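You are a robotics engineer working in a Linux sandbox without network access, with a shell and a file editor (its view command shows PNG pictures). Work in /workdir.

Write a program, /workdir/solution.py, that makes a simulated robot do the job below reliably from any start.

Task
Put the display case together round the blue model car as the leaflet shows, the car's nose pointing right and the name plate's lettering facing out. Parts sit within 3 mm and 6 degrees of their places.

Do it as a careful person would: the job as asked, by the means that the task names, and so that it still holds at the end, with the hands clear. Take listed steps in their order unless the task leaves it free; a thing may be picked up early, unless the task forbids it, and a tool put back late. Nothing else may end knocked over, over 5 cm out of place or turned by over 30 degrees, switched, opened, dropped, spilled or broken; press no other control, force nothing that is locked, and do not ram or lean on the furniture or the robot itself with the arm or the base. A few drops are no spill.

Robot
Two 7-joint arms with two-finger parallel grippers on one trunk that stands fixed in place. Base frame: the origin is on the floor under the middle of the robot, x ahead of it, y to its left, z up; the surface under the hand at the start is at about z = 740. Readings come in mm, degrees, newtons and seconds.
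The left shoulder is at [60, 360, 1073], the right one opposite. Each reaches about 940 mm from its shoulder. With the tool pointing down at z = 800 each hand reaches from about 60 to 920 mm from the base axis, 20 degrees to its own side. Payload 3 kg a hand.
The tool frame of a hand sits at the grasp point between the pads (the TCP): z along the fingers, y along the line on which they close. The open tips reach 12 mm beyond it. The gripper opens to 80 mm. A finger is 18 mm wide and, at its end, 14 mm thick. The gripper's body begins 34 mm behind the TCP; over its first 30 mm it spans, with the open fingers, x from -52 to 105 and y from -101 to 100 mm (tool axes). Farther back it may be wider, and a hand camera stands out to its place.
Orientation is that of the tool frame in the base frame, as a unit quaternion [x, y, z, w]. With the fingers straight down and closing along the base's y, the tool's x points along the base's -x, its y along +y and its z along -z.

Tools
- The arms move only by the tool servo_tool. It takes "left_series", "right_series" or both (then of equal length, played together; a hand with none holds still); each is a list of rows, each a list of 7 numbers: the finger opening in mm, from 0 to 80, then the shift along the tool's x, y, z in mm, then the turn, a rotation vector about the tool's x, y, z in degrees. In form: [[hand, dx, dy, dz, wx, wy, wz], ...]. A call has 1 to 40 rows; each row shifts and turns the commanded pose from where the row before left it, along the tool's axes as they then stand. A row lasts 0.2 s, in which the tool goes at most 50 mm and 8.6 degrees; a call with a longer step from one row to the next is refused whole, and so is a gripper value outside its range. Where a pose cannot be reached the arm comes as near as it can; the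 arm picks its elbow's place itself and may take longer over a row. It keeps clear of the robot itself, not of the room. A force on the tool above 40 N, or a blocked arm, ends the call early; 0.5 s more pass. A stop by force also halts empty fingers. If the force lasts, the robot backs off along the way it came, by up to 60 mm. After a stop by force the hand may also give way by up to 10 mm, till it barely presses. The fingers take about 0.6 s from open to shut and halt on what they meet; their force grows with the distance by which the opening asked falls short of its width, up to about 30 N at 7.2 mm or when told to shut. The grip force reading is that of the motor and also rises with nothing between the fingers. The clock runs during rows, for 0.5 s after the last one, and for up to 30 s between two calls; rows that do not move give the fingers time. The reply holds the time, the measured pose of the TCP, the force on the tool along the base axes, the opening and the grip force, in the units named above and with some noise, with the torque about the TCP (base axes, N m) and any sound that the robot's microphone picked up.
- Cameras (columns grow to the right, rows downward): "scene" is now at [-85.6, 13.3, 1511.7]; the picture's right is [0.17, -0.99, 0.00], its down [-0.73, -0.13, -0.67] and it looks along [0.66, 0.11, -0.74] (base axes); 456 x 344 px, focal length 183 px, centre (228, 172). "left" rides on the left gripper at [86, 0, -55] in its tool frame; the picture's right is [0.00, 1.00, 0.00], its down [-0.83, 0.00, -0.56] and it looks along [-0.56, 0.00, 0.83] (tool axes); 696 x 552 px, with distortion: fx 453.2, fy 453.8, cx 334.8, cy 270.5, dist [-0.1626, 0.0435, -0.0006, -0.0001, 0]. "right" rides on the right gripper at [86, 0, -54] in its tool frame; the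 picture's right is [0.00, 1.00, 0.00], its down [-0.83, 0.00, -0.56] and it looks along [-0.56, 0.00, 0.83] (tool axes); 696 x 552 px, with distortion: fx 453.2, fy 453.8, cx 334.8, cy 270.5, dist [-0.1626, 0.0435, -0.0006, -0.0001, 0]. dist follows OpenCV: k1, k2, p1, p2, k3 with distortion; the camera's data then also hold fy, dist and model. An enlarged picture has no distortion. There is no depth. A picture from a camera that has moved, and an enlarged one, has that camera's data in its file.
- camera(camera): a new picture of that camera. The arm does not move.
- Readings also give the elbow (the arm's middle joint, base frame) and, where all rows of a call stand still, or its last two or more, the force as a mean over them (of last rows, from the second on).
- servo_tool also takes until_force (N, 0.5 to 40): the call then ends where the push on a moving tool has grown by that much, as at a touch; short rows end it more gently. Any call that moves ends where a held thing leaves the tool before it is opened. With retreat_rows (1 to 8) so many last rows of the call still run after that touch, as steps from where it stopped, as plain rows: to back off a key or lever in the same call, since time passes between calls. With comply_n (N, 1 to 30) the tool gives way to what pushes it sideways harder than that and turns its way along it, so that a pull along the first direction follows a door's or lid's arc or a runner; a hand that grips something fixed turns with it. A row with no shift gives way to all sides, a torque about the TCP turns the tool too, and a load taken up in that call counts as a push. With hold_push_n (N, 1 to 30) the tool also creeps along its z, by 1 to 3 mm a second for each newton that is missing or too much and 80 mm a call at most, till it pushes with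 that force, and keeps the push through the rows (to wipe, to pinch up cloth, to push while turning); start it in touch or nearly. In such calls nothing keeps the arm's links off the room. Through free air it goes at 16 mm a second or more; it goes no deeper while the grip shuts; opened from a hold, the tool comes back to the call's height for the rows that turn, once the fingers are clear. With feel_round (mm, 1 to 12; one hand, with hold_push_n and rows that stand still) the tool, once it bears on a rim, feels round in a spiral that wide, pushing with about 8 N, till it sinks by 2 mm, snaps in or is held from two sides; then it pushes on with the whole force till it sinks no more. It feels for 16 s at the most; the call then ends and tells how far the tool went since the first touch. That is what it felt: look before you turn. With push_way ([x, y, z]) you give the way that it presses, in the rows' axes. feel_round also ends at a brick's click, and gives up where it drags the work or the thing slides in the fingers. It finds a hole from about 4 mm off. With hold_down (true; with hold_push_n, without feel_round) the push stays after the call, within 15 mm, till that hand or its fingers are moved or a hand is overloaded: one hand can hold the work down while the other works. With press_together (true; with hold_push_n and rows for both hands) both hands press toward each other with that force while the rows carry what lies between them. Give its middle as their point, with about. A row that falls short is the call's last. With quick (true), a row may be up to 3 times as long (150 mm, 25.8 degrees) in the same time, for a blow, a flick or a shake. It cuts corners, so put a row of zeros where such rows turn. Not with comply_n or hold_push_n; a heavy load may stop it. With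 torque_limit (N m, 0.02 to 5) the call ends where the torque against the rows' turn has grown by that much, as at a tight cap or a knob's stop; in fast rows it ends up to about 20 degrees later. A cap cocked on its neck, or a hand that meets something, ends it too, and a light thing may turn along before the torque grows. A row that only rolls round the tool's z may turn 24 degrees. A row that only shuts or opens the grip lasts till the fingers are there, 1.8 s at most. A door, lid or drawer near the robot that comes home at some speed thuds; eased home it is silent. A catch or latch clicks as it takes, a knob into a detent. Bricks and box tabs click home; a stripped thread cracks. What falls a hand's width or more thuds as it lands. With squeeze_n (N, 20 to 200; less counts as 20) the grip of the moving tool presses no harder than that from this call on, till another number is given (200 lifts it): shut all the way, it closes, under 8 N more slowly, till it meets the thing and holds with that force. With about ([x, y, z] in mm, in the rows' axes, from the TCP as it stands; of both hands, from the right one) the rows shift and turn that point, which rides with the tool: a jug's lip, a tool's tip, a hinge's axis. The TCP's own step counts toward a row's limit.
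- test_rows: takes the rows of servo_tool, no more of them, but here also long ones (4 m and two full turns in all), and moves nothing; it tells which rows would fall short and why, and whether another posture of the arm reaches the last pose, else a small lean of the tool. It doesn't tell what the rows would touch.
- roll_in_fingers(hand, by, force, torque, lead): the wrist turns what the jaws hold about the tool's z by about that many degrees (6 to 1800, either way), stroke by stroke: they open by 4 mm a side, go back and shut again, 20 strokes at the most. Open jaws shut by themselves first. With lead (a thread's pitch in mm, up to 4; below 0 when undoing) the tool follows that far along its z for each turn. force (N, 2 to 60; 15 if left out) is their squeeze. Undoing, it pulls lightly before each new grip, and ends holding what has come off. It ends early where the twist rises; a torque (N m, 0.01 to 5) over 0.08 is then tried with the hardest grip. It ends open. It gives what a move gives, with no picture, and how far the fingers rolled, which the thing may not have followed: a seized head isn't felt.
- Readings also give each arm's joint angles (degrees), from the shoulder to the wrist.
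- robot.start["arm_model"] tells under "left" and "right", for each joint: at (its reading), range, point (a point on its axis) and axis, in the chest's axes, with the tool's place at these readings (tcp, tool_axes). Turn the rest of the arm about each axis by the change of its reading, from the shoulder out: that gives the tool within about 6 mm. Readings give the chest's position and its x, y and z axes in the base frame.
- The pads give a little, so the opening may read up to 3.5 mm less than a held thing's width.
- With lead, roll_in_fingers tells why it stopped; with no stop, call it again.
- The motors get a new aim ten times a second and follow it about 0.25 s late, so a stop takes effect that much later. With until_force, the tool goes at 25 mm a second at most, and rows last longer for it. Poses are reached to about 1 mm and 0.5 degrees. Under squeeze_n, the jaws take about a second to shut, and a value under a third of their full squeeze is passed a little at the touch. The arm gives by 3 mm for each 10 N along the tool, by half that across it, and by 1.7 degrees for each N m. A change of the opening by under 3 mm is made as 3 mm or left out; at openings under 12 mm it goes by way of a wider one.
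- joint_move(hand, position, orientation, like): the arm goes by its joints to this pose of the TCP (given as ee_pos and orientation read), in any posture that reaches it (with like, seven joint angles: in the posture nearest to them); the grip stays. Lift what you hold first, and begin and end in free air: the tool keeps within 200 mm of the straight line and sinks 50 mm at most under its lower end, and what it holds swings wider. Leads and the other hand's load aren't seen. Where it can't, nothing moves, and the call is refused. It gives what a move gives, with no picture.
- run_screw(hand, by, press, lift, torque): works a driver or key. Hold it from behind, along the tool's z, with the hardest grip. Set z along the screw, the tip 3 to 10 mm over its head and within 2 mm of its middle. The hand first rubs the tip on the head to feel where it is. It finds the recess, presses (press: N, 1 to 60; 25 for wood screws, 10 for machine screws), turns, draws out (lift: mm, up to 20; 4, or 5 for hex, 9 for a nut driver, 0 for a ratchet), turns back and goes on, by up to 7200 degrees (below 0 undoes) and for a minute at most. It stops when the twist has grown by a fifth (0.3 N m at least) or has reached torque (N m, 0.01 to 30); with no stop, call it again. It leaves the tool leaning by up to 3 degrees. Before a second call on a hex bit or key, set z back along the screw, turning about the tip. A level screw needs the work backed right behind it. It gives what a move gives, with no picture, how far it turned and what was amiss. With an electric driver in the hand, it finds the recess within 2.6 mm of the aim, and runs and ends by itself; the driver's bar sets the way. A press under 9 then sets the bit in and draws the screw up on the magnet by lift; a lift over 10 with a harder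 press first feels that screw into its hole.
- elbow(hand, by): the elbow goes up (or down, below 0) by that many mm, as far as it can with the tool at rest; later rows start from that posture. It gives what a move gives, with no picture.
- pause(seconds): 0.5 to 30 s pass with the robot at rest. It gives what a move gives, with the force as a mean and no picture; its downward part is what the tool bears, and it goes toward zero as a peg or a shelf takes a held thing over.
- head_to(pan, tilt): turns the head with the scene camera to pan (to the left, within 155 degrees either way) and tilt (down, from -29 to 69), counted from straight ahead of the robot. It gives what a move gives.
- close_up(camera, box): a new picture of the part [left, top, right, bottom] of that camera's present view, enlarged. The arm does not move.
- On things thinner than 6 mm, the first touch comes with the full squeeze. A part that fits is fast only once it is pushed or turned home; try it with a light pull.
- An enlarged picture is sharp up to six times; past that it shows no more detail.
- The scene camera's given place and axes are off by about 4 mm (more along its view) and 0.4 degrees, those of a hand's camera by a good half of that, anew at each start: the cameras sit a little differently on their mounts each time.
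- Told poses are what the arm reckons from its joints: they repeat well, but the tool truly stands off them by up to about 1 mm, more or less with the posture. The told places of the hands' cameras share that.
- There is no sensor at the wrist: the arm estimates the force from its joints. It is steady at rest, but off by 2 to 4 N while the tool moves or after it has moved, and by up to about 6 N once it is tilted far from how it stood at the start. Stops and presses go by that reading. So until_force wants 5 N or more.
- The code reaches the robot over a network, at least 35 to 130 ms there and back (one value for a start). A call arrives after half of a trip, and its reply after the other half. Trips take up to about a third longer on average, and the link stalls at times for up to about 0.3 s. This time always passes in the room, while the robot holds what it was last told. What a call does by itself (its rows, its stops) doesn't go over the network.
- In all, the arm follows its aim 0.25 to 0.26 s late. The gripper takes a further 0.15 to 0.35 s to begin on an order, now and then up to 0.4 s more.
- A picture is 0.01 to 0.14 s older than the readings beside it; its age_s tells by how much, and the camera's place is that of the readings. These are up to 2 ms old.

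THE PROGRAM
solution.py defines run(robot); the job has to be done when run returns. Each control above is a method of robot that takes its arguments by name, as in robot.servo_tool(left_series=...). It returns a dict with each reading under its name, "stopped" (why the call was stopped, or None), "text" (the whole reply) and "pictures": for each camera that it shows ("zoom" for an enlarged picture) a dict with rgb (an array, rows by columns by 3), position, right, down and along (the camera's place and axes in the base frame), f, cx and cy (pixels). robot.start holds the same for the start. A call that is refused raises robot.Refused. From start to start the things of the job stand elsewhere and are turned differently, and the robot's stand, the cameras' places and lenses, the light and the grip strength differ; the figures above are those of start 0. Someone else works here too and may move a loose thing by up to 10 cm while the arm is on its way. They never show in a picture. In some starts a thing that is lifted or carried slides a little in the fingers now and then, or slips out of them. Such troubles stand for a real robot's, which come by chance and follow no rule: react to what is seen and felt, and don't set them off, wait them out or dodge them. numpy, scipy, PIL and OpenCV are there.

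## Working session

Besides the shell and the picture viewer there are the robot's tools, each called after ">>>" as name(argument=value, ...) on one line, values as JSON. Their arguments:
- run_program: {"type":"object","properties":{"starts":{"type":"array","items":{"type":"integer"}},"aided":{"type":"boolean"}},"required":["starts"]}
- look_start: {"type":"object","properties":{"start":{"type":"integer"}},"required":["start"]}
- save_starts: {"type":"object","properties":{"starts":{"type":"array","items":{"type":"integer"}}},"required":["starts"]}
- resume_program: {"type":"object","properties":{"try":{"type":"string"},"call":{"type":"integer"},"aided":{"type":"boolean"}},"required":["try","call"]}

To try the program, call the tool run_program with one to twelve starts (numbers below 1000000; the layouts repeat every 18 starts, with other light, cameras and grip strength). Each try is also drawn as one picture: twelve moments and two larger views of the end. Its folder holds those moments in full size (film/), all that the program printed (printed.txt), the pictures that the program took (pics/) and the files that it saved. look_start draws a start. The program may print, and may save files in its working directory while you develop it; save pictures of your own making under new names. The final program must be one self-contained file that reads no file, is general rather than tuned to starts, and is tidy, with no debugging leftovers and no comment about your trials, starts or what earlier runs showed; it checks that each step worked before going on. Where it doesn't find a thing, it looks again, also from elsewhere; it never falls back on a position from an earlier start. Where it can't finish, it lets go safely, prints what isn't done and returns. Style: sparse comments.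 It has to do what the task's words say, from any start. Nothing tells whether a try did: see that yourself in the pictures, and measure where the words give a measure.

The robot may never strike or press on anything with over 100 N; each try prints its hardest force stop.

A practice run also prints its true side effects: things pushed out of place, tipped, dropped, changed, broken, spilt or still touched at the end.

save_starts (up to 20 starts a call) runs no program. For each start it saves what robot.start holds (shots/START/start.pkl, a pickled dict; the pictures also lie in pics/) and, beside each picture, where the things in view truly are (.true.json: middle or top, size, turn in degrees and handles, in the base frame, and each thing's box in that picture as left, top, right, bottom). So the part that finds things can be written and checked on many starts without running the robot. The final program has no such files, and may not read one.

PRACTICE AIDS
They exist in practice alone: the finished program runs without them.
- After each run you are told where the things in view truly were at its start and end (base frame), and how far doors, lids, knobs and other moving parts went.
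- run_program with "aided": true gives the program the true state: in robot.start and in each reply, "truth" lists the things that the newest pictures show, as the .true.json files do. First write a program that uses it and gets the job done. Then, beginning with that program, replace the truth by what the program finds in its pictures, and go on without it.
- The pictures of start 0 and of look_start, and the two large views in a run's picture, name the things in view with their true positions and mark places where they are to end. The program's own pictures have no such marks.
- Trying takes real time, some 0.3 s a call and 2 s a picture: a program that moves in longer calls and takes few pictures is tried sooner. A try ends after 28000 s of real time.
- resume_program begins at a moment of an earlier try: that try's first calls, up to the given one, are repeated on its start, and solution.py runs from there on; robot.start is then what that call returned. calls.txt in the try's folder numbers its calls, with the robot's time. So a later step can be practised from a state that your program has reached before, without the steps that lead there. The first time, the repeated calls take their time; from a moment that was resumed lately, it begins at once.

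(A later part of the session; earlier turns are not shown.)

```bash
cd /workdir && cat src/e_cell.py src/f_find.py
```

```text
# ---------------------------------------------------------------- the work place


class Part(Thing):
    """goal and home are in the kit frame; entry is how far it sinks into its seat."""

    def __init__(self, name, shape, goal, entry, home):
        super().__init__(shape, None)
        self.name, self.goal, self.entry, self.home = name, goal, entry, home
        self.last, self.seated, self.doubts, self.misses = None, False, 0, 0

    def lose(self):
        self.last, self.pose, self.seated = self.last if self.pose is None else self.pose, None, False


class Cell:
    """What is known of the bench, and safe ways for the hands over it."""

    def __init__(self, robot, parts):
        self.robot, self.parts = robot, parts
        self.arms = left, right = Arm(robot, "left"), Arm(robot, "right")
        left.other, right.other = right, left
        self.kit, self.plinth, self.fixed, self.barred = None, None, [], []

    def lay_out(self, kit):
        self.kit, self.plinth = kit, Thing(PLINTH, kit)
        self.bench, self.holders, self.studs = Thing(BENCH, kit), Thing(HOLDERS, kit), Thing(STUDS, kit)
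        self.fixed = [self.bench, self.holders, self.studs, Thing(ROOM, kit),
                      Thing(LEAFLET, kit @ pose(223, 0, TABLE, pitch=26.6))]

    def floor(self, points):
        boxes = BENCH.boxes
        over = (abs(apply(inv(self.kit), points)[:, None, :2] - boxes[:, :2]) < boxes[:, 3:5]).all(2)
        return self.kit[2, 3] + np.where(over, boxes[:, 2] + boxes[:, 5], TABLE).max(1)

    def things(self, *without):
        return self.fixed + [part for part in self.parts if part.pose is not None and part not in without]

    @staticmethod
    def movers(arm, place, width):
        return [arm.body(place, width)] + ([arm.load.at(place @ arm.held)] if arm.load else [])

    def room(self, arm, place, width=None, without=None):
        """Least clearance of the hand, and of what it carries, at that place."""
        movers = self.movers(arm, place, width)[:1 if without else 2]
        return min(mover.gap(thing) for mover in movers for thing in self.things(arm.load, without))

    @staticmethod
    def spacing(arm, place, other_place):
        """How far apart the two arms are, seen from above."""
        mine, theirs = (np.linspace(a.shoulder, a.wrist(m), 15)[:, :2] for a, m in ((arm, place), (arm.other, other_place)))
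        return np.linalg.norm(mine[:, None] - theirs, axis=2).min()

    def crowded(self, arm, place, gap):
        return self.spacing(arm, place, arm.other.pose) < gap or arm.body(place).gap(arm.other.body()) < 35

    def allowed(self, arm, place):
        return arm.strain(place) < 0.97 and self.spacing(arm, place, self.parking(arm.other)) > 225 and not any(
            a is arm and np.all(np.array(apart(place, m)) < (40, 10)) for a, m in self.barred)

    def go(self, arm, *targets, **options):
        """Moves and tells whether the hand touched something on the way."""
        stopped = arm.move(*targets, **options)
        if arm.load and (stopped and "left the tool" in stopped or arm.width < arm.hold_width - 6 or arm.width < 1):
            part, arm.load = arm.load, None
            part.lose()
            raise Trouble(f"the {part.name} slipped from the fingers")
        if stopped and "until_force" not in options:
            raise Trouble(f"the {arm.name} arm was stopped: {stopped}")
        return bool(stopped)

    def shaft(self, arm, place, width):
        """The place, or one beside it from which the way straight up is clearer."""
        def tightness(foot):
            way = arm.line(place, foot, 12, 10) + arm.line(foot, raised(foot, 130), 12, 10)
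            return sum(max(0, 10 - self.room(arm, m, width)) ** 2 for m in way)

        feet = [place]
        if tightness(place):
            feet += [shifted(place, apply(pose(yaw=yaw), (25, 0, 0))) for yaw in range(0, 360, 45)]
        return min(feet, key=tightness)

    def route(self, arm, target):
        """The lowest way to the target that keeps clear of everything, also of what may have moved or slid."""
        width, margin = (None, 35) if arm.load else (max(arm.width, arm.grip), 20)

        def clear(way, need):
            return all(self.room(arm, m, width) > need for a, b in chain(way) for m in arm.line(a, b, 20, 10))

        def aloft(m):
            lowest = min(mover.heights()[0] for mover in self.movers(arm, m, width))
            return lowest > self.kit[2, 3] + 35 and self.room(arm, m, width) > margin

        start = arm.aim
        if aloft(start) and aloft(target) and clear([start, target], margin) or max(apart(start, target)) < 15:
            return [target]
        leave, enter = self.shaft(arm, start, width), self.shaft(arm, target, width)
        for z in max(start[2, 3], target[2, 3]) + np.arange(0, 300, 20):
            up, over = at_height(leave, z), at_height(enter, z)
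            if aloft(up) and aloft(over) and clear([up, over], margin):
                if clear([start, leave, up], min(1, self.room(arm, start, width) - 1)) and clear([over, enter, target], 0):
                    return [b for a, b in chain([start, leave, up, over, enter, target]) if max(apart(a, b)) > 0.01]
        self.barred.append((arm, target))
        raise Trouble(f"no clear way for the {arm.name} hand")

    def travel(self, arm, target):
        arm.correct(inv(arm.offset))
        targets, other = self.route(arm, target), arm.other
        if not other.load and apart(other.aim, self.parking(other))[0] > 20:
            if any(self.crowded(arm, m, 300) for m in arm.way(targets, 50, 30)):
                self.park(other)
        if not self.follow(arm, targets) or np.any(np.array(apart(arm.pose, target)) > (6, 3)):
            self.barred.append((arm, target))
            raise Trouble(f"the {arm.name} arm fell short")

    def follow(self, arm, targets):
        """Goes there with the elbow turned so that it keeps off the wall and does not drift."""
        links, way = arm.links, arm.way(targets, 40, 10)

        def rate(swing):
            postures = list(itertools.accumulate(way, links.toward, initial=(swing or [arm.joints])[-1]))
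            near = self.kit[1, 3] + WALL + ELBOW_ROOM - min(links.state(q)[2][1] for q in swing + postures[1:])
            wound = np.maximum(abs(np.array(postures) - links.middle) - links.span + 8, 0).max(0).sum()
            return max(near, 0) + wound + max(abs(postures[-1][2]) - 30, 0) / 3 + len(swing), near, swing

        options = [rate([])]
        if options[0][0] > 5:
            for sign in (1, -1):
                swing = links.swing(arm.joints, sign)
                options += [rate(swing[:n]) for n in (1, 2, 3, 4, 6, 8) if n <= len(swing)]
        _, near, swing = min(options, key=lambda option: option[0])
        if swing or near > 0: log("follow", arm.name, len(way), near, options[0][:2], len(swing), arm.joints)  #D
        if near > 15 and len(way) > 3:
            return all(self.follow(arm, [m]) for m in (targets if targets[1:] else [way[len(way) // 2]] + targets))
        if near > 25:
            return False
        for joints in swing:
            arm.take_posture(joints)
        self.go(arm, *targets)
        return True

    def parking(self, arm):
        return tool(430, self.kit[1, 3] + 20 + 410 * arm.side, self.kit[2, 3] + 250)

    def park(self, arm):
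        self.follow(arm, self.route(arm, self.parking(arm)))

    def look(self, arm):
        view = View(arm.call("camera", camera=arm.name)["pictures"][arm.name], arm.mount)
        view.pose, view.white = arm.offset @ view.pose, arm.white
        view.hands, view.blockers = [a.body() for a in self.arms], [self.plinth, self.holders] + self.parts
        keep(self, arm, view)  #D
        return view

    def anchored(self, arm):
        """A look that also sets the arm's reckoning right by the plinth and its posts."""
        view = self.look(arm)
        marks = [self.plinth] + [part for part in self.parts if part.seated and part.shape is POST]
        marks += [self.studs] * bool(arm.load and arm.load.shape is PLATE)
        pivot = pose(*view.ground([view.centre], self.kit[2, 3])[0])
        near, rests = inv(view.pose) @ pivot, [inv(pivot) @ mark.pose for mark in marks]
        fit = Fit([(view, mark) for mark in marks], lambda x: [near @ twist(x) @ rest for rest in rests],
                  (1.8, 1.8, 1.5, 0.25, 0.25, 0.4), 15)
        view.doubt = np.full(3, 2.0)
        log("anchor", arm.name, fit.count, fit.match, fit.x, fit.spread[:3])  #D
        if fit.count > 25 and fit.match > 0.4:
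            view.doubt = fit.spread[:3] + 0.2
            shift = pivot @ inv(twist(fit.x)) @ inv(pivot)
            view.pose = shift @ view.pose
            arm.correct(shift)
        return view

    def visit(self, points, distance, arms=None, unlike=(), part=None):
        """Takes a hand to where it sees the points of the part well, from another side than the given views."""
        middle, options = points.mean(0), []
        _, sizes, axes = np.linalg.svd((points - middle)[:, :2], full_matrices=False)
        blockers = [self.plinth] + [thing for thing in self.parts if thing.pose is not None and thing is not part]
        for arm, yaw, lean, far in itertools.product(arms or self.arms, range(0, 360, 30), (0, 20), (1, 1.35, 1.8)):
            place = pose(*middle, yaw, -lean) @ tool(86 - 0.56 * far * distance, 0, 0.83 * far * distance - 55)
            if not self.allowed(arm, place) or arm.other.load and self.crowded(arm, place, 240):
                continue
            eye = copy.copy(arm.eye)
            eye.pose, eye.blockers = place @ arm.camera, blockers
            eye.hands = [arm.body(place)] + [arm.other.body()] * bool(arm.other.load)
            seen, way = eye.shows(points).mean(), unit(eye.pose[:2, 2])
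            score = (seen - 0.4 * (far - 1) - lean / 400 + 0.4 * (1 - sizes[1] / sizes[0]) * abs(way @ axes[1])
                     - 0.3 * sum(max(0, way @ unit(view.pose[:2, 2])) ** 2 for view in unlike)
                     - max(0, arm.strain(place) - 0.8) - apart(arm.aim, place)[0] / 3000
                     - abs(arm.split(place)[6] - arm.split(arm.aim)[6]) / 1500)
            options += [(score, arm, place)] * bool(seen > 0.25)
        for _, arm, place in sorted(options, key=lambda option: -option[0]):
            if self.room(arm, place) > 30 and (not arm.other.load or arm.reaches(self.route(arm, place))):
                self.travel(arm, place)
                return arm
        raise Trouble("no place to look from")


# ---------------------------------------------------------------- finding things


class Scout(Cell):
    def survey(self):
        """Finds the kit from afar, then sets up both hand cameras on it."""
        reply = self.robot.start
        for pan, tilt in ((0, 50), (30, 45), (-30, 45), (0, 35), (None, None)):
            score, kit = find_board(View(reply["pictures"]["scene"]))
            if score > 0.4:
                break
            if pan is None:
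                raise Trouble("the project board was not found")
            self.robot.head_to(pan=pan, tilt=tilt)
            reply = self.robot.camera(camera="scene")
        self.lay_out(kit)
        for arm in self.arms:
            self.set_up(arm)
        for arm in self.arms:
            self.measure_plinth(arm)

    def set_up(self, arm):
        """Finds how the camera sits on the hand from the fingers that it sees."""
        arm.mount, arm.white = np.eye(4), np.ones(3, np.float32)
        arm.eye = View(self.robot.start["pictures"][arm.name])
        arm.camera = inv(arm.pose) @ arm.eye.told

    def measure_plinth(self, arm):
        arm.grip = 80.0
        self.travel(arm, self.kit @ tool(-45, 60 * arm.side, 175, -20 * arm.side))
        for place in (self.kit @ tool(-60, 0, 220), self.kit @ tool(-40, 40 * arm.side, 150, -45 * arm.side), None):
            view = self.look(arm)
            pads = Thing(PADS, arm.pose)
            bare = copy.copy(view)
            bare.hands = bare.blockers = []
            first = copy.copy(arm.eye)
            first.pose = view.told
            fingers = Fit([(first, pads), (bare, pads)], lambda x: [inv(twist(x)) @ inv(view.told) @ arm.pose] * 2,
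                          (2, 2, 4, 0.1, 0.1, 0.15))
            view.pose = view.told @ twist(fingers.x)
            fit = locate(self.plinth, [view], (12, 10, 3, 0.1, 0.1, 2), starts=80)
            log("plinth", arm.name, fingers.matches, fingers.x, fit.match, fit.x)  #D
            if fingers.match > 0.45 and fit.match > 0.45:
                break
            if place is None:
                raise Trouble("the plinth was not found")
            self.travel(arm, place)
        arm.mount = twist(fingers.x)
        arm.camera = inv(arm.pose) @ view.pose
        felt = apply(fit.pose, grid(np.linspace(-5, 25, 6), np.linspace(-90, 90, 30), (0,)))
        colour = np.median(view.sample(view.pixels(felt)[None])[0], 0)
        arm.white = colour / colour[1]
        share = 1 if arm is self.arms[0] else 0.5
        self.lay_out(self.kit @ pose(*fit.x[:3] * share, fit.x[5] * share))

    def laid_flat(self, part, place, view):
        """The ways in which the part can lie level on the bench so that it shows at about that place."""
        for rest in part.shape.rests:
            up = place[:3, :3] @ rest[2, :3]
            up = up if up[2] > 0 or len(part.shape.turns) == 1 and part.shape is not PLATE else -up
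            ups = [up] + ([place[:3, :3] @ pose(yaw=90)[:3, :3] @ rest[2, :3]] if part.shape is POST else [])
            for up in ups:
                up = up if up[2] > 0 or part.shape in (CAR, LID) else -up
                tilt = np.degrees(np.arccos(np.clip(up[2], -1, 1)))
                if tilt < (90 if part.shape is PLATE else 46):
                    level = twist(np.r_[0, 0, 0, unit(np.cross(up, (0, 0, 1))) * tilt]) @ place
                    level[:3, 3] = 0
                    z = self.floor(place[None, :3, 3])[0] - part.at(level).heights()[0]
                    yield shifted(level, view.ground(view.pixels(place[None, :3, 3]), z)[0])

    def recognise(self, part, views, guesses=()):
        """The pose that fits the views best and is possible at all, or None."""
        search = Search(views[-1], part.shape)
        best = (0.0, None)
        for guess in list(guesses) + search.candidates(self.floor):
            free = locate(part.at(guess), views, (4, 4, 4, 3, 3, 3), starts=10)
            fits = [(free, 0.0)] + [(locate(part.at(flat), views, (3, 3, 0.8, 0.1, 0.1, 3), pose(*flat[:3, 3]), 10), 0.06)
                                    for flat in self.laid_flat(part, free.pose, views[-1])]
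            for fit, bonus in fits:
                paint = search.painted(fit.pose[None])[0]
                gaps = [part.at(fit.pose).gap(thing) for thing in self.things(part) if thing is not self.holders]
                score = fit.match + 0.3 * paint + bonus
                if fit.count > 25 and fit.matches[-1] > 0.4 and paint > 0.2 and -4 - part.shape.radius / 20 < min(gaps) < 8 and score > best[0]:
                    best = (score, fit.pose)
                    note = (fit.matches, paint, bonus, min(gaps))  #D
        log("recognise", part.name, *((note, untwist(inv(self.kit) @ best[1])) if best[0] else ()))  #D
        return best[1] if best[0] > 0.6 else None

    def find(self, part):
        """Looks where the part was last, then over the whole bench; a second look confirms it."""
        last = apply(inv(self.kit), part.last[:3, 3]) if part.last is not None else part.home[:3, 3]
        tiles = sorted(grid((-110, 70), np.arange(-500, 501, 200), (0,)), key=lambda p: np.linalg.norm(p - last))
        earlier = []
        for i, (x, y, _) in enumerate([last, last] + tiles + tiles):
            area = apply(self.kit, grid(x + np.linspace(-110, 110, 5), y + np.linspace(-110, 110, 5), (BOARD,)))
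            try:
                views = [self.anchored(self.visit(area, 340, unlike=earlier[-1:] if i == 1 or i > 13 else ()))]
            except Trouble:
                continue
            earlier += views
            place = self.recognise(part, views)
            if place is None:
                continue
            for _ in range(3):
                arm = self.visit(part.at(place).points(), max(190, 2 * part.shape.radius), unlike=views, part=part)
                views.append(self.anchored(arm))
                place = self.recognise(part, views[-2:], [place])
                if place is None:
                    break
                if part.shape is PLATE:
                    ways = [place @ turn for turn in LONG_PANE.turns]
                    evidence = np.array([plate_evidence(views[1:], way) for way in ways])
                    place = ways[evidence.argmax()]
                    log("evidence", evidence)  #D
                    if np.diff(np.sort(evidence))[-1] < 1:
                        continue
                part.pose = place
                return
        raise Failure(f"the {part.name} was not found")
```

```bash
cd /workdir && cat src/g_build.py src/z_dev.py
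```

```text
# ---------------------------------------------------------------- handling

Hold = collections.namedtuple("Hold", "cost arm grip place")


class Builder(Scout):
    def effort(self, arm, part, place, grip):
        """How awkward it is for the arm to have this grip on the part at that place."""
        at = place @ grip.pose
        way = [at, at @ pose(z=-25), at @ pose(z=-55), raised(at, part.entry + 30)]
        if at[2, 2] > 0.05 or not all(self.allowed(arm, m) for m in way):
            return np.inf
        # Only from in front of the lettering does the camera see the studs under the name plate.
        if part.shape is PLATE and self.misfit(part.at(place)) < 1 and (grip.pose @ arm.camera)[1, 3] > -60:
            return np.inf
        room = np.inf
        for m in way:
            room = min(room, self.room(arm, m, grip.opening, part))
            if room < 0.5:
                return np.inf
        return 12 * max(0, max(map(arm.strain, way)) - 0.85) + 4 / (room + 1) + abs(arm.split(at)[6] - arm.azimuth(at)) / 400

    def site(self, part, place):
        """For an arm and the number of a grip, the easiest hold on the part at that place."""
        @functools.lru_cache(None)
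        def hold(arm, number):
            grip = part.shape.grips[number]
            return min((Hold(self.effort(arm, part, place @ turn, grip), arm, grip, place @ turn)
                        for turn in part.shape.turns), key=lambda h: h.cost)
        return hold

    def link(self, part, start, end):
        """The cheapest hold at the start that also serves at the end, or None."""
        best, least = None, np.inf
        for (number, grip), arm in itertools.product(enumerate(part.shape.grips), self.arms):
            if grip.cost < least and grip.cost + start(arm, number).cost < least:
                cost = grip.cost + start(arm, number).cost + end(arm, number).cost
                if cost < least:
                    best, least = start(arm, number), cost
        return best

    def spots(self, part):
        """Free places on the bench for setting the part down, the near and well turned first."""
        goal, found = self.kit @ part.goal, []
        if part.shape in RACKED:
            yield self.kit @ part.home
        places = grid((-160, -60, 0, 60), np.arange(-480, 481, 40), (0,))
        for rest in part.shape.rests if part.shape is PLATE else part.shape.rests[:1]:
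            for (x, y, _), yaw in itertools.product(places, range(0, 360, 30)):
                place = self.kit @ pose(x, y, 0, yaw) @ rest
                turn = min(np.degrees(np.arccos(np.clip((np.trace((place @ t)[:3, :3].T @ goal[:3, :3]) - 1) / 2, -1, 1)))
                           for t in part.shape.turns[:4])
                found.append((np.linalg.norm(place[:2, 3] - part.pose[:2, 3]) + 2 * turn, place))
        for _, place in sorted(found, key=lambda pair: pair[0]):
            rim = apply(place, part.shape.corners)
            rim += 8 * unit((rim - place[:3, 3]) * (1, 1, 0))
            floor = self.floor(rim)
            place = raised(place, floor[0] - part.at(place).heights()[0])
            lifted = part.at(raised(place, 3))
            if (np.ptp(floor) == 0 and floor[0] < self.kit[2, 3] and apply(inv(self.kit), rim)[:, 0].min() > -205
                    and self.plinth.gap(lifted) > 25 and all(lifted.gap(t) > 18 for t in self.things(part, self.bench)[1:])):
                yield place

    def plan(self, part, goal, onward):
        """A hold on the part that serves at the goal, else at a spot from which it can go on."""
        start = self.site(part, part.pose)
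        hold = goal is not None and self.link(part, start, self.site(part, goal))
        if hold:
            return hold
        for spot in itertools.islice(self.spots(part), 400):
            hold = self.link(part, start, self.site(part, spot))
            if hold and onward(spot):
                return hold
        raise Failure(f"no way to take hold of the {part.name}")

    def pick(self, part, hold):
        arm, grip = hold.arm, hold.grip
        log("plan", part.name, arm.name, hold.cost, grip.cost, arm.split(hold.place @ grip.pose))  #D
        part.pose, arm.grip = hold.place, 80.0
        self.travel(arm, part.pose @ grip.pose @ pose(45 * (part.shape is LONG_PANE), 0, -60))
        views = []
        tilt = 0.3 if abs(part.pose[2, :3]).max() > 0.9999 else 1.5
        play = 1.5 if part.gap(self.holders) < -2 else 3
        for back, sigma in ((24, (play, play, 1.5, tilt, tilt, play / 2)), (0, (1, 1, 1, tilt, tilt, 1))):
            views.append(self.look(arm) if views else self.anchored(arm))
            fit = locate(part, views, sigma, pose(*part.pose[:3, 3]), slack=0.3)
            log("pick", part.name, arm.name, fit.count, fit.matches, fit.x[:6])  #D
            if fit.matches[-1] < 0.42 or np.any(np.array(apart(fit.pose, hold.place)) > (8, 7)):
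                part.lose()
                self.go(arm, raised(arm.aim, 40))
                raise Trouble(f"the {part.name} is not where it was")
            part.pose, arm.grip = fit.pose, grip.opening if not back else min(80, grip.opening + 14)
            target = part.pose @ grip.pose @ pose(z=-back)
            if back:
                self.go(arm, target, step=15)
        near = target @ pose(z=-20)
        if self.go(arm, near, near, near, target, step=4, until_force=8):
            if apart(arm.pose, target)[0] > 4:
                self.go(arm, arm.aim @ pose(z=-50), step=15)
                for other in self.parts:
                    if other is part or other.shape in (CAR, LID, PLATE) and not other.seated:
                        other.lose()
                raise Trouble(f"the fingers met something at the {part.name}")
            self.go(arm, raised(arm.pose, 0.7))
        arm.jaws(0)
        log("grip", arm.width, untwist(inv(target) @ arm.pose))  #D
        if abs(arm.width + 0.7 - grip.width) > (1.6 if grip.width < 6 else 4.5):
            self.let_go(arm, grip.opening)
            part.lose()
            raise Trouble(f"the grip on the {part.name} failed")
        arm.load, arm.held, arm.hold, arm.hold_width = part, inv(grip.pose), grip, arm.width
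        part.seated = False
        self.go(arm, raised(arm.aim, 30 + part.entry * (self.misfit(part) < 8)), step=10)

    def let_go(self, arm, opening):
        arm.load = None
        arm.jaws(opening)
        self.go(arm, arm.aim @ pose(z=-50), step=15)

    def misfit(self, part):
        """How far the part is from its place, in mm; two degrees count as one mm."""
        goal = self.kit @ part.goal
        return min(np.max(np.array(apart(part.pose @ turn, goal)) / (1, 2)) for turn in part.shape.turns)

    def in_hand(self, arm, views):
        """Fits the held part as it was gripped and, if that is poor, as it may have sunk or swung since."""
        part, fall = arm.load, -arm.pose[2, :3] * (1, 0, 1)
        sway, along = (0.3, 1 + 2 * (part.misses > 1)) if arm.hold.width < 6 else (1, 1.2)

        def fitted(sunk, swung, slack):
            def held(x):
                return twist(np.r_[x[:3] + (sunk + x[9]) * fall, x[3:6]]) @ pose(pitch=swung) @ arm.held

            def vary(x):
                place = arm.pose @ held(x)
                return [inv(view.pose) @ shifted(place, x[6:9] * (view is not views[0])) for view in views]

            fit = Fit([(view, part) for view in views], vary,
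                      np.r_[along, 0.5, 1.2, sway, slack, sway, views[0].doubt, 2 * slack], 10)
            fit.held, fit.score = held(fit.x), fit.match - 0.03 * bool(sunk or swung) - (abs(sunk) + abs(swung)) / 1000
            return fit

        fit = max([fitted(0, 0, 1)] + [fitted(sunk, 0, 1.5) for sunk in (-4, 4, 8, 12, 16, 20)], key=lambda fit: fit.score)
        if fit.least < 0.6 or part.doubts or part.shape is PLATE:
            tries = itertools.product((0, 7, 14), (7, -7, 14, -14, 21, -21, 28, -28))
            fit = max([fit] + [fitted(sunk, swung, 2) for sunk, swung in tries], key=lambda fit: fit.score)
        return fit

    def inspect(self, arm, helper):
        """Measures how the part sits in the fingers and tells whether that is as it was thought."""
        part = arm.load
        views = [self.anchored(a) for a in (arm, helper) if a]
        fit = self.in_hand(arm, views)
        change = max(apart(fit.held, arm.held))
        log("inspect", part.name, fit.count, fit.matches, untwist(fit.held @ inv(arm.held)), fit.x[6:9], "SLID" if change > 2.5 else "")  #D
        if fit.match < 0.45 or change > 2.5 and not helper and not part.doubts:
            part.doubts += 1
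            return False
        arm.correct(pose(*fit.x[6:9]))
        arm.held = fit.held
        part.pose = arm.pose @ arm.held
        return change < 2.5

    def observer(self, arm):
        """Brings the other hand to where its camera sees the held part, if there is room for it."""
        try:
            return self.visit(arm.load.points(), max(230, 2.4 * arm.load.shape.radius), [arm.other], part=arm.load)
        except Trouble as trouble:
            print(trouble)
            return None

    def way_in(self, arm, place):
        """The best of the like-looking turns of the held part at that place, or None if the hand cannot get there."""
        part, grip = arm.load, arm.hold._replace(pose=inv(arm.held))
        cost, place = min(((self.effort(arm, part, place @ turn, grip), place @ turn) for turn in part.shape.turns),
                          key=lambda pair: pair[0])
        return place if cost < np.inf else None

    def deliver(self, arm, goal, onward):
        """Takes the held part to the goal, else to a spot from which it can go on, else to any spot."""
        if goal is not None and self.way_in(arm, goal) is not None:
            return self.put(arm, self.way_in(arm, goal), True)
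        spots = [spot for spot in itertools.islice(self.spots(arm.load), 400) if self.way_in(arm, spot) is not None]
        if not spots:
            raise Failure(f"the {arm.load.name} cannot be set down as it is held")
        return self.put(arm, self.way_in(arm, next(filter(onward, spots), spots[0])), False)

    def put(self, arm, place, final):
        part, helper = arm.load, None
        entry = part.entry if final else 18 if part.shape in RACKED else 4
        self.travel(arm, raised(place, entry + 30) @ inv(arm.held))
        for height in (30, 14, 14, 14):
            if not helper and (part.doubts or final and (part.shape is not POST or arm.hold.cost > 0.6)):
                helper = part.shape is not PLATE and self.observer(arm)
            steady = self.inspect(arm, helper)
            if steady and (height < 30 or part.shape is not POST):
                break
            self.go(arm, raised(place, entry + 14) @ inv(arm.held), step=5, turn=3, until_force=10)
        aside = apply(pose(yaw=137 * part.misses), (1.5 * (part.misses > 1), 0, 0))
        hover = raised(shifted(place, aside), entry + 5)
        self.go(arm, hover @ inv(arm.held), step=5, turn=3, until_force=10)
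        for _ in range(3):
            off = apply(part.pose, part.shape.corners) - apply(hover, part.shape.corners)
            log("hover", np.abs(off).max(0))  #D
            if abs(off[:, :2]).max() < 0.7 or off[:, 2].min() > 3:
                break
            self.go(arm, hover @ inv(arm.held), step=5, turn=3, until_force=10)
        touched = self.go(arm, raised(hover, -entry - 12) @ inv(arm.held), step=3, until_force=8)
        short = part.pose[2, 3] - place[2, 3]
        log("down", touched, short, untwist(inv(place) @ part.pose), arm.force)  #D
        if short > (3 if final else 6) or not touched:
            part.doubts += 1
            part.misses += 1
            self.go(arm, raised(arm.aim, entry + 30 - short), step=8)
            raise Trouble(f"the {part.name} did not go home")
        self.let_go(arm, arm.hold.opening)
        arm.jaws(80)
        part.pose, part.doubts, part.misses = place, 0, 0
        self.check(part, arm)

    def check(self, part, arm):
        """Sees whether a part stands where it was put; where in doubt, also from elsewhere."""
        views = [self.anchored(arm)]
        while True:
            fit = locate(part, views[-2:], (2, 2, 1.5, 1.5, 1.5, 1.5), pose(*part.pose[:3, 3]))
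            log("check", fit.count, fit.match, fit.x[:6], self.misfit(part.at(fit.pose)))  #D
            if fit.count > 20 and fit.match > 0.45 and max(np.divide(apart(fit.pose, part.pose), (1, 2))) < 2.2:
                part.seated = self.misfit(part) < 1
                part.pose = part.pose if part.seated else fit.pose
                return
            if len(views) > 2:
                return part.lose()
            arm = self.visit(part.points(), max(190, 2 * part.shape.radius), unlike=views, part=part)
            views.append(self.anchored(arm))

    def bring(self, part, ready=None):
        """Gets the part into its place or, if ready is given, to any spot that passes that test."""
        goal = None if ready else self.kit @ part.goal
        onward = ready or (lambda spot: self.link(part, self.site(part, spot), self.site(part, goal)))
        troubles = collections.Counter()
        for _ in range(30):
            try:
                arm = next((arm for arm in self.arms if arm.load is part), None)
                if part.pose is None:
                    self.find(part)
                    part.seated = self.misfit(part) < 2.5
                elif arm:
                    self.deliver(arm, goal, onward)
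                elif ready(part.pose) if ready else part.seated:
                    return
                else:
                    self.pick(part, self.plan(part, goal, onward))
            except Trouble as trouble:
                print(trouble)
                troubles[str(trouble)] += 1
                if max(troubles.values()) > 5:
                    break
        raise Failure(f"the {part.name} could not be brought to its place")

    def handy(self, plate, place):
        """Whether a hand will still get at the name plate there when the case is built."""
        built = copy.copy(self)
        built.parts = [part.at(self.kit @ part.goal) for part in self.parts if part is not plate]
        return built.link(plate, built.site(plate, place), built.site(plate, self.kit @ plate.goal))

    def assemble(self):
        self.survey()
        for part in self.parts:
            if part.shape in RACKED:
                part.pose = self.kit @ part.home
        for part in self.parts:
            self.bring(part, lambda place: True)
        plate = self.parts[-1]
        self.bring(plate, functools.partial(self.handy, plate))
        for part in self.parts:
            self.bring(part)

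    def withdraw(self):
        """Sets down whatever is still held and takes the hands away."""
        for arm in sorted(self.arms, key=lambda arm: not arm.load):
            for attempt in range(7):
                try:
                    if arm.load and attempt < 4:
                        self.deliver(arm, None, lambda spot: True)
                    elif arm.load:
                        self.lower(arm)
                    self.park(arm)
                    break
                except (Trouble, Failure) as reason:
                    print(reason)

    def lower(self, arm):
        """Lowers the held part over a clear piece of the board till it touches, and lets go."""
        over = at_height(shifted(arm.aim, apply(self.kit, (20, 250 * arm.side, 0)) - arm.load.pose[:3, 3]), arm.aim[2, 3])
        self.travel(arm, at_height(over, self.kit[2, 3] + 180))
        self.go(arm, at_height(over, self.kit[2, 3] + BOARD), step=4, until_force=8)
        part = arm.load
        self.let_go(arm, arm.hold.opening)
        part.lose()


def kit_parts():
    """The parts in the order of the leaflet."""
    posts = [Part("corner post", POST, pose(x, y, 25.5), 18, pose(158, home, 21.5))
             for x, y, home in ((64, 110, 90), (-44, 110, 40), (64, -110, -60), (-44, -110, -10))]
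    car = Part("car", CAR, pose(10, -0.6, 24, -90), 7, pose(40, -340))
    long_panes = [Part("long pane", LONG_PANE, pose(x, 0, 34, 90), 69, pose(33, y, 12)) for x, y in ((64, -175), (-44, -215))]
    short_panes = [Part("short pane", SHORT_PANE, pose(10, y, 34), 69, pose(145, home, 12)) for y, home in ((-110, 145), (110, 185))]
    lid = Part("lid", LID, pose(10, 0, 77.5, 90), 9, pose(30, 330))
    plate = Part("name plate", PLATE, pose(-68, 0, 9, -90), 8, pose(-30, 190))
    return posts + [car] + long_panes + short_panes + [lid, plate]


def run(robot):
    builder = Builder(robot, kit_parts())
    try:
        builder.assemble()
    except (Trouble, Failure) as reason:
        print("Stopped:", reason)
    if builder.kit is not None:
        builder.withdraw()
    left = [part.name for part in builder.parts if not part.seated]
    print("Not done: " + ", ".join(left) if left else "The display case is complete.")


import pickle, time
np.set_printoptions(precision=2, suppress=True, linewidth=250)
_dev = {"n": 0, "t": 0, "truth": None}


def log(*a):
    def f(v):
        if isinstance(v, (float, np.floating)): return "%.2f" % v
        if isinstance(v, tuple): return "(" + " ".join(map(f, v)) + ")"
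        return " ".join(str(v).split())
    with open("log.txt", "a") as o: o.write("%4.0f #%d " % (_dev["t"], _dev["n"]) + " ".join(map(f, a)) + "\n")


def keep(cell, arm, view):
    _dev["n"] += 1
    d = dict(_dev["pic"], arm=arm.name, mount=arm.mount, offset=arm.offset, white=arm.white, kit=cell.kit, truth=_dev["truth"],
             arms={a.name: (a.pose, a.width) for a in cell.arms}, held=arm.held, load=arm.load and cell.parts.index(arm.load),
             parts=[(p.pose, p.seated) for p in cell.parts])
    d["rgb"] = cv2.imencode(".png", np.asarray(d["rgb"]))[1]
    pickle.dump(d, open("v%03d.pkl" % _dev["n"], "wb"))


_call = Arm.call


def _logged(self, control, **arguments):
    r = _call(self, control, **arguments)
    _dev["t"] = r.get("time", _dev["t"])
    if control == "camera": _dev["pic"], _dev["truth"] = r["pictures"][self.name], r.get("truth")
    extra = [l[:200] for l in r["text"].split("\n") if control != "camera" and not l.startswith(("left_", "right_", "time", "chest", "head", "left joints", "right joints", "stopped", "stops so far", "hardest press"))]
    if extra or r.get("stopped") and "as much as was asked" not in r.get("stopped") or control == "joint_move":
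        log("!!", control, self.name, r.get("stopped"), extra, self.pose[:3, 3], self.joints)
    if self.side < 0: _dev["elbow"] = min(_dev.get("elbow", 0), self.elbow[1])
    if self.load and control == "servo_tool": _dev["carry"] = _dev.get("carry", 0) + 1
    return r


Arm.call = _logged
_print = print


def print(*a):
    log("PRINT", *a)
    if not str(a[0]).startswith("#D"): _print(*a)


_run = run


def run(robot):
    try:
        _run(robot)
    except Exception:
        import traceback
        open("log.txt", "a").write(traceback.format_exc()[-1200:])
        _print("CRASH")
    finally:
        log("END elbow", _dev.get("elbow"), "cpu", time.process_time())
        r = robot.camera(camera="scene")
        pickle.dump(dict(r["pictures"]["scene"], truth=r.get("truth")), open("end.pkl", "wb"))
```

>>> run_program(starts=[4,7,9,16,1,3], aided=true)

```text
start 4: the program ran to its end; ended at 175 s after 99 calls; force stops 0; side effects: case post is still touched; picture: runs/026_start4/film.png
truly, at the start (base frame, mm): slotted corner post middle [765.0, 55.0, 793.0], turned -90.0 degrees; slotted corner post middle [765.0, 5.0, 793.0], turned -90.0 degrees; slotted corner post middle [765.0, -45.0, 793.0], turned -90.0 degrees; slotted corner post middle [765.0, -95.0, 793.0], turned -90.0 degrees; blue model car middle [648.0, -385.0, 769.0], turned -86.0 degrees; long clear pane middle [640.0, -210.0, 784.0], turned 0.0 degrees; long clear pane middle [640.0, -250.0, 784.0], turned 0.0 degrees; short clear pane middle [752.0, 150.0, 784.0], turned 0.0 degrees; short clear pane middle [752.0, 110.0, 784.0], turned 0.0 degrees; clear case lid middle [572.0, 316.0, 764.0], turned 165.0 degrees; name plate middle [553.0, 143.0, 759.0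], turned -19.0 degrees; case plinth middle [607.0, -35.0, 765.0], turned -90.0 degrees; display case project board middle [660.0, -45.0, 754.0], turned -90.0 degrees
truly, at the end (base frame, mm): slotted corner post middle [671.0, 75.0, 797.0], turned 0.0 degrees; slotted corner post middle [563.0, 75.0, 797.0], turned -90.0 degrees; slotted corner post middle [765.0, -45.0, 793.0], turned -90.0 degrees; slotted corner post middle [762.0, -97.0, 1121.0], turned -90.0 degrees; blue model car middle [648.0, -385.0, 769.0], turned -87.0 degrees; long clear pane middle [640.0, -210.0, 784.0], turned 0.0 degrees; long clear pane middle [640.0, -250.0, 784.0], turned 0.0 degrees; short clear pane middle [752.0, 150.0, 784.0], turned 0.0 degrees; short clear pane middle [752.0, 110.0, 784.0], turned 0.0 degrees; clear case lid middle [572.0, 316.0, 764.0], turned 165.0 degrees; name plate middle [547.0, 166.0, 759.0], turned -90.0 degrees; display case leaflet middle [981.0, -83.0, 873.0], turned -93.0 degrees; display case project board middle [660.0, -45.0, 754.0], turned -90.0 degrees; case plinth middle [607.0, -35.0, 765.0], turned -90.0 degrees
the right arm fell short
the right arm fell short
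the right elbow did not turn
the right elbow did not turn
the right elbow did not turn
the right elbow did not turn
the right elbow did not turn
the right elbow did not turn
Stopped: the corner post could not be brought to its place
the right elbow did not turn
the right elbow did not turn
the right elbow did not turn
the right elbow did not turn
the right elbow did not turn
the right elbow did not turn
the right elbow did not turn
Not done: corner post, corner post, car, long pane, long pane, short pane, short pane, lid, name plate

start 7: the program ran to its end; ended at 13 s after 10 calls; force stops 0; side effects: none; picture: runs/026_start7/film.png
truly, at the start (base frame, mm): slotted corner post middle [615.0, 205.0, 793.0], turned -90.0 degrees; slotted corner post middle [615.0, 155.0, 793.0], turned -90.0 degrees; slotted corner post middle [615.0, 105.0, 793.0], turned -90.0 degrees; slotted corner post middle [615.0, 55.0, 793.0], turned -90.0 degrees; blue model car middle [471.0, -256.0, 769.0], turned 47.0 degrees; long clear pane middle [490.0, -60.0, 784.0], turned 0.0 degrees; long clear pane middle [490.0, -100.0, 784.0], turned 0.0 degrees; short clear pane middle [602.0, 300.0, 784.0], turned 0.0 degrees; short clear pane middle [602.0, 260.0, 784.0], turned 0.0 degrees; clear case lid middle [486.0, 481.0, 765.0], turned 144.0 degrees; name plate middle [440.0, 283.0, 759.0], turned 0.0 degrees; case plinth middle [457.0, 115.0, 765.0], turned -90.0 degrees; display case project board middle [510.0, 105.0, 754.0], turned -90.0 degrees; display case leaflet middle [826.0, 168.0, 873.0], turned -101.0 degrees
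truly, at the end (base frame, mm): slotted corner post middle [615.0, 205.0, 793.0], turned -90.0 degrees; slotted corner post middle [615.0, 155.0, 793.0], turned -90.0 degrees; slotted corner post middle [615.0, 105.0, 793.0], turned -90.0 degrees; slotted corner post middle [615.0, 55.0, 793.0], turned -90.0 degrees; blue model car middle [471.0, -256.0, 769.0], turned 47.0 degrees; long clear pane middle [490.0, -60.0, 784.0], turned 0.0 degrees; long clear pane middle [490.0, -100.0, 784.0], turned 0.0 degrees; short clear pane middle [602.0, 300.0, 784.0], turned 0.0 degrees; short clear pane middle [602.0, 260.0, 784.0], turned 0.0 degrees; clear case lid middle [486.0, 481.0, 765.0], turned 144.0 degrees; name plate middle [440.0, 283.0, 759.0], turned 0.0 degrees; case plinth middle [457.0, 115.0, 765.0], turned -90.0 degrees; display case project board middle [510.0, 105.0, 754.0], turned -90.0 degrees; folded blue t-shirt middle [610.0, 803.0, 771.0], turned -89.0 degrees; folded blue t-shirt middle [613.0, 807.0, 750.0], turned -91.0 degrees
Stopped: the right elbow did not turn
the right elbow did not turn
the right elbow did not turn
the right elbow did not turn
the right elbow did not turn
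the right elbow did not turn
the right elbow did not turn
the right elbow did not turn
Not done: corner post, corner post, corner post, corner post, car, long pane, long pane, short pane, short pane, lid, name plate

start 9: the program ran to its end; ended at 357 s after 200 calls; force stops 0; side effects: none; picture: runs/026_start9/film.png
truly, at the start (base frame, mm): slotted corner post middle [615.0, 105.0, 793.0], turned -90.0 degrees; slotted corner post middle [615.0, 55.0, 793.0], turned -90.0 degrees; slotted corner post middle [615.0, 5.0, 793.0], turned -90.0 degrees; slotted corner post middle [615.0, -45.0, 793.0], turned -90.0 degrees; blue model car middle [462.0, -364.0, 769.0], turned 114.0 degrees; long clear pane middle [490.0, -160.0, 784.0], turned 0.0 degrees; long clear pane middle [490.0, -200.0, 784.0], turned 0.0 degrees; short clear pane middle [602.0, 200.0, 784.0], turned 0.0 degrees; short clear pane middle [602.0, 160.0, 784.0], turned 0.0 degrees; clear case lid middle [460.0, 349.0, 764.0], turned 5.0 degrees; name plate middle [393.0, 193.0, 759.0], turned -142.0 degrees; display case leaflet middle [816.0, 142.0, 873.0], turned -83.0 degrees; case plinth middle [457.0, 15.0, 765.0], turned -90.0 degrees; display case project board middle [510.0, 5.0, 754.0], turned -90.0 degrees
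truly, at the end (base frame, mm): slotted corner post middle [521.0, 125.0, 797.0], turned 0.0 degrees; slotted corner post middle [413.0, 125.0, 797.0], turned 0.0 degrees; slotted corner post middle [615.0, 5.0, 793.0], turned -90.0 degrees; slotted corner post middle [521.0, -95.0, 797.0], turned 180.0 degrees; blue model car middle [462.0, -364.0, 769.0], turned 114.0 degrees; long clear pane middle [490.0, -160.0, 784.0], turned 0.0 degrees; long clear pane middle [490.0, -200.0, 784.0], turned 0.0 degrees; short clear pane middle [602.0, 200.0, 784.0], turned 0.0 degrees; short clear pane middle [602.0, 160.0, 784.0], turned 0.0 degrees; clear case lid middle [460.0, 350.0, 764.0], turned 5.0 degrees; name plate middle [298.0, 136.0, 749.0], turned -90.0 degrees; folded blue t-shirt middle [610.0, 703.0, 771.0], turned -89.0 degrees; folded blue t-shirt middle [613.0, 707.0, 750.0], turned -91.0 degrees
the corner post did not go home
no clear way for the right hand
no clear way for the right hand
no clear way for the right hand
no clear way for the left hand
no clear way for the left hand
no clear way for the left hand
no clear way for the right hand
no clear way for the right hand
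no clear way for the left hand
no clear way for the left hand
no clear way for the right hand
Stopped: the corner post could not be brought to its place
Not done: corner post, car, long pane, long pane, short pane, short pane, lid, name plate

start 16: the program ran to its end; ended at 108 s after 48 calls; force stops 0; side effects: case plate is still touched; picture: runs/026_start16/film.png
truly, at the start (base frame, mm): slotted corner post middle [665.0, 205.0, 793.0], turned -90.0 degrees; slotted corner post middle [665.0, 155.0, 793.0], turned -90.0 degrees; slotted corner post middle [665.0, 105.0, 793.0], turned -90.0 degrees; slotted corner post middle [665.0, 55.0, 793.0], turned -90.0 degrees; blue model car middle [606.0, -237.0, 769.0], turned -95.0 degrees; long clear pane middle [540.0, -60.0, 784.0], turned 0.0 degrees; long clear pane middle [540.0, -100.0, 784.0], turned 0.0 degrees; short clear pane middle [652.0, 300.0, 784.0], turned 0.0 degrees; short clear pane middle [652.0, 260.0, 784.0], turned 0.0 degrees; clear case lid middle [450.0, 438.0, 765.0], turned -10.0 degrees; name plate middle [383.0, 224.0, 746.0], turned 85.0 degrees; case plinth middle [507.0, 115.0, 765.0], turned -90.0 degrees; display case project board middle [560.0, 105.0, 754.0], turned -90.0 degrees; display case leaflet middle [867.0, 197.0, 873.0], turned -87.0 degrees
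truly, at the end (base frame, mm): slotted corner post middle [665.0, 205.0, 793.0], turned -90.0 degrees; slotted corner post middle [665.0, 155.0, 793.0], turned -90.0 degrees; slotted corner post middle [665.0, 105.0, 793.0], turned -90.0 degrees; slotted corner post middle [665.0, 55.0, 793.0], turned -90.0 degrees; blue model car middle [606.0, -237.0, 769.0], turned -95.0 degrees; long clear pane middle [540.0, -60.0, 784.0], turned 0.0 degrees; long clear pane middle [540.0, -100.0, 784.0], turned 0.0 degrees; short clear pane middle [652.0, 300.0, 784.0], turned 0.0 degrees; short clear pane middle [652.0, 260.0, 784.0], turned 0.0 degrees; clear case lid middle [450.0, 438.0, 765.0], turned -10.0 degrees; name plate middle [322.0, 155.0, 975.0], turned -60.0 degrees; case plinth middle [507.0, 115.0, 765.0], turned -90.0 degrees; display case project board middle [560.0, 105.0, 754.0], turned -90.0 degrees; folded blue t-shirt middle [660.0, 803.0, 771.0], turned -89.0 degrees; folded blue t-shirt middle [663.0, 807.0, 750.0], turned -91.0 degrees
no clear way for the right hand
no clear way for the right hand
no clear way for the right hand
the right arm fell short
the right elbow did not turn
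the right elbow did not turn
the right elbow did not turn
the right elbow did not turn
the right elbow did not turn
the right elbow did not turn
Stopped: the name plate could not be brought to its place
the right elbow did not turn
the right elbow did not turn
the right elbow did not turn
the right elbow did not turn
the right elbow did not turn
the right elbow did not turn
the right elbow did not turn
Not done: corner post, corner post, corner post, corner post, car, long pane, long pane, short pane, short pane, lid, name plate

start 1: the program ran to its end; ended at 282 s after 158 calls; force stops 0; side effects: none; picture: runs/026_start1/film.png
truly, at the start (base frame, mm): slotted corner post middle [615.0, 205.0, 793.0], turned -90.0 degrees; slotted corner post middle [615.0, 155.0, 793.0], turned -90.0 degrees; slotted corner post middle [615.0, 105.0, 793.0], turned -90.0 degrees; slotted corner post middle [615.0, 55.0, 793.0], turned -90.0 degrees; blue model car middle [534.0, -262.0, 769.0], turned -133.0 degrees; long clear pane middle [490.0, -60.0, 784.0], turned 0.0 degrees; long clear pane middle [490.0, -100.0, 784.0], turned 0.0 degrees; short clear pane middle [602.0, 300.0, 784.0], turned 0.0 degrees; short clear pane middle [602.0, 260.0, 784.0], turned 0.0 degrees; clear case lid middle [569.0, 452.0, 766.0], turned 110.0 degrees; name plate middle [500.0, 285.0, 759.0], turned -2.0 degrees; case plinth middle [457.0, 115.0, 765.0], turned -90.0 degrees; display case project board middle [510.0, 105.0, 754.0], turned -90.0 degrees
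truly, at the end (base frame, mm): slotted corner post middle [521.0, 225.0, 797.0], turned 0.0 degrees; slotted corner post middle [413.0, 225.0, 797.0], turned 0.0 degrees; slotted corner post middle [413.0, 5.0, 797.0], turned -90.0 degrees; slotted corner post middle [521.0, 5.0, 797.0], turned -90.0 degrees; blue model car middle [517.0, -366.0, 764.0], turned -89.0 degrees; long clear pane middle [490.0, -60.0, 784.0], turned 0.0 degrees; long clear pane middle [490.0, -100.0, 784.0], turned 0.0 degrees; short clear pane middle [602.0, 300.0, 784.0], turned 0.0 degrees; short clear pane middle [602.0, 260.0, 784.0], turned 0.0 degrees; clear case lid middle [569.0, 452.0, 766.0], turned 110.0 degrees; name plate middle [456.0, 396.0, 759.0], turned -60.0 degrees; folded blue t-shirt middle [610.0, 803.0, 771.0], turned -89.0 degrees; folded blue t-shirt middle [613.0, 807.0, 750.0], turned -91.0 degrees
no clear way for the left hand
no clear way for the left hand
no clear way for the left hand
no clear way for the right hand
no clear way for the right hand
no clear way for the right hand
no clear way for the right hand
no clear way for the right hand
no clear way for the right hand
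Stopped: the car could not be brought to its place
Not done: car, long pane, long pane, short pane, short pane, lid, name plate

start 3: the program ran to its end; ended at 268 s after 148 calls; force stops 0; side effects: none; picture: runs/026_start3/film.png
truly, at the start (base frame, mm): slotted corner post middle [765.0, 105.0, 793.0], turned -90.0 degrees; slotted corner post middle [765.0, 55.0, 793.0], turned -90.0 degrees; slotted corner post middle [765.0, 5.0, 793.0], turned -90.0 degrees; slotted corner post middle [765.0, -45.0, 793.0], turned -90.0 degrees; blue model car middle [696.0, -341.0, 769.0], turned -100.0 degrees; long clear pane middle [640.0, -160.0, 784.0], turned 0.0 degrees; long clear pane middle [640.0, -200.0, 784.0], turned 0.0 degrees; short clear pane middle [752.0, 200.0, 784.0], turned 0.0 degrees; short clear pane middle [752.0, 160.0, 784.0], turned 0.0 degrees; clear case lid middle [606.0, 366.0, 765.0], turned -19.0 degrees; name plate middle [590.0, 183.0, 759.0], turned 0.0 degrees; case plinth middle [607.0, 15.0, 765.0], turned -90.0 degrees; display case project board middle [660.0, 5.0, 754.0], turned -90.0 degrees
truly, at the end (base frame, mm): slotted corner post middle [671.0, 125.0, 797.0], turned 0.0 degrees; slotted corner post middle [563.0, 125.0, 797.0], turned 0.0 degrees; slotted corner post middle [563.0, -95.0, 797.0], turned -90.0 degrees; slotted corner post middle [671.0, -95.0, 797.0], turned -90.0 degrees; blue model car middle [546.0, -467.0, 764.0], turned -91.0 degrees; long clear pane middle [640.0, -160.0, 784.0], turned 0.0 degrees; long clear pane middle [640.0, -200.0, 784.0], turned 0.0 degrees; short clear pane middle [752.0, 200.0, 784.0], turned 0.0 degrees; short clear pane middle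 [752.0, 160.0, 784.0], turned 0.0 degrees; clear case lid middle [606.0, 366.0, 765.0], turned -19.0 degrees; name plate middle [547.0, 215.0, 759.0], turned -90.0 degrees
the name plate is not where it was
no clear way for the right hand
no clear way for the right hand
no clear way for the right hand
no clear way for the right hand
no clear way for the right hand
no clear way for the right hand
no clear way for the right hand
Stopped: the car could not be brought to its place
Not done: car, long pane, long pane, short pane, short pane, lid, name plate
```

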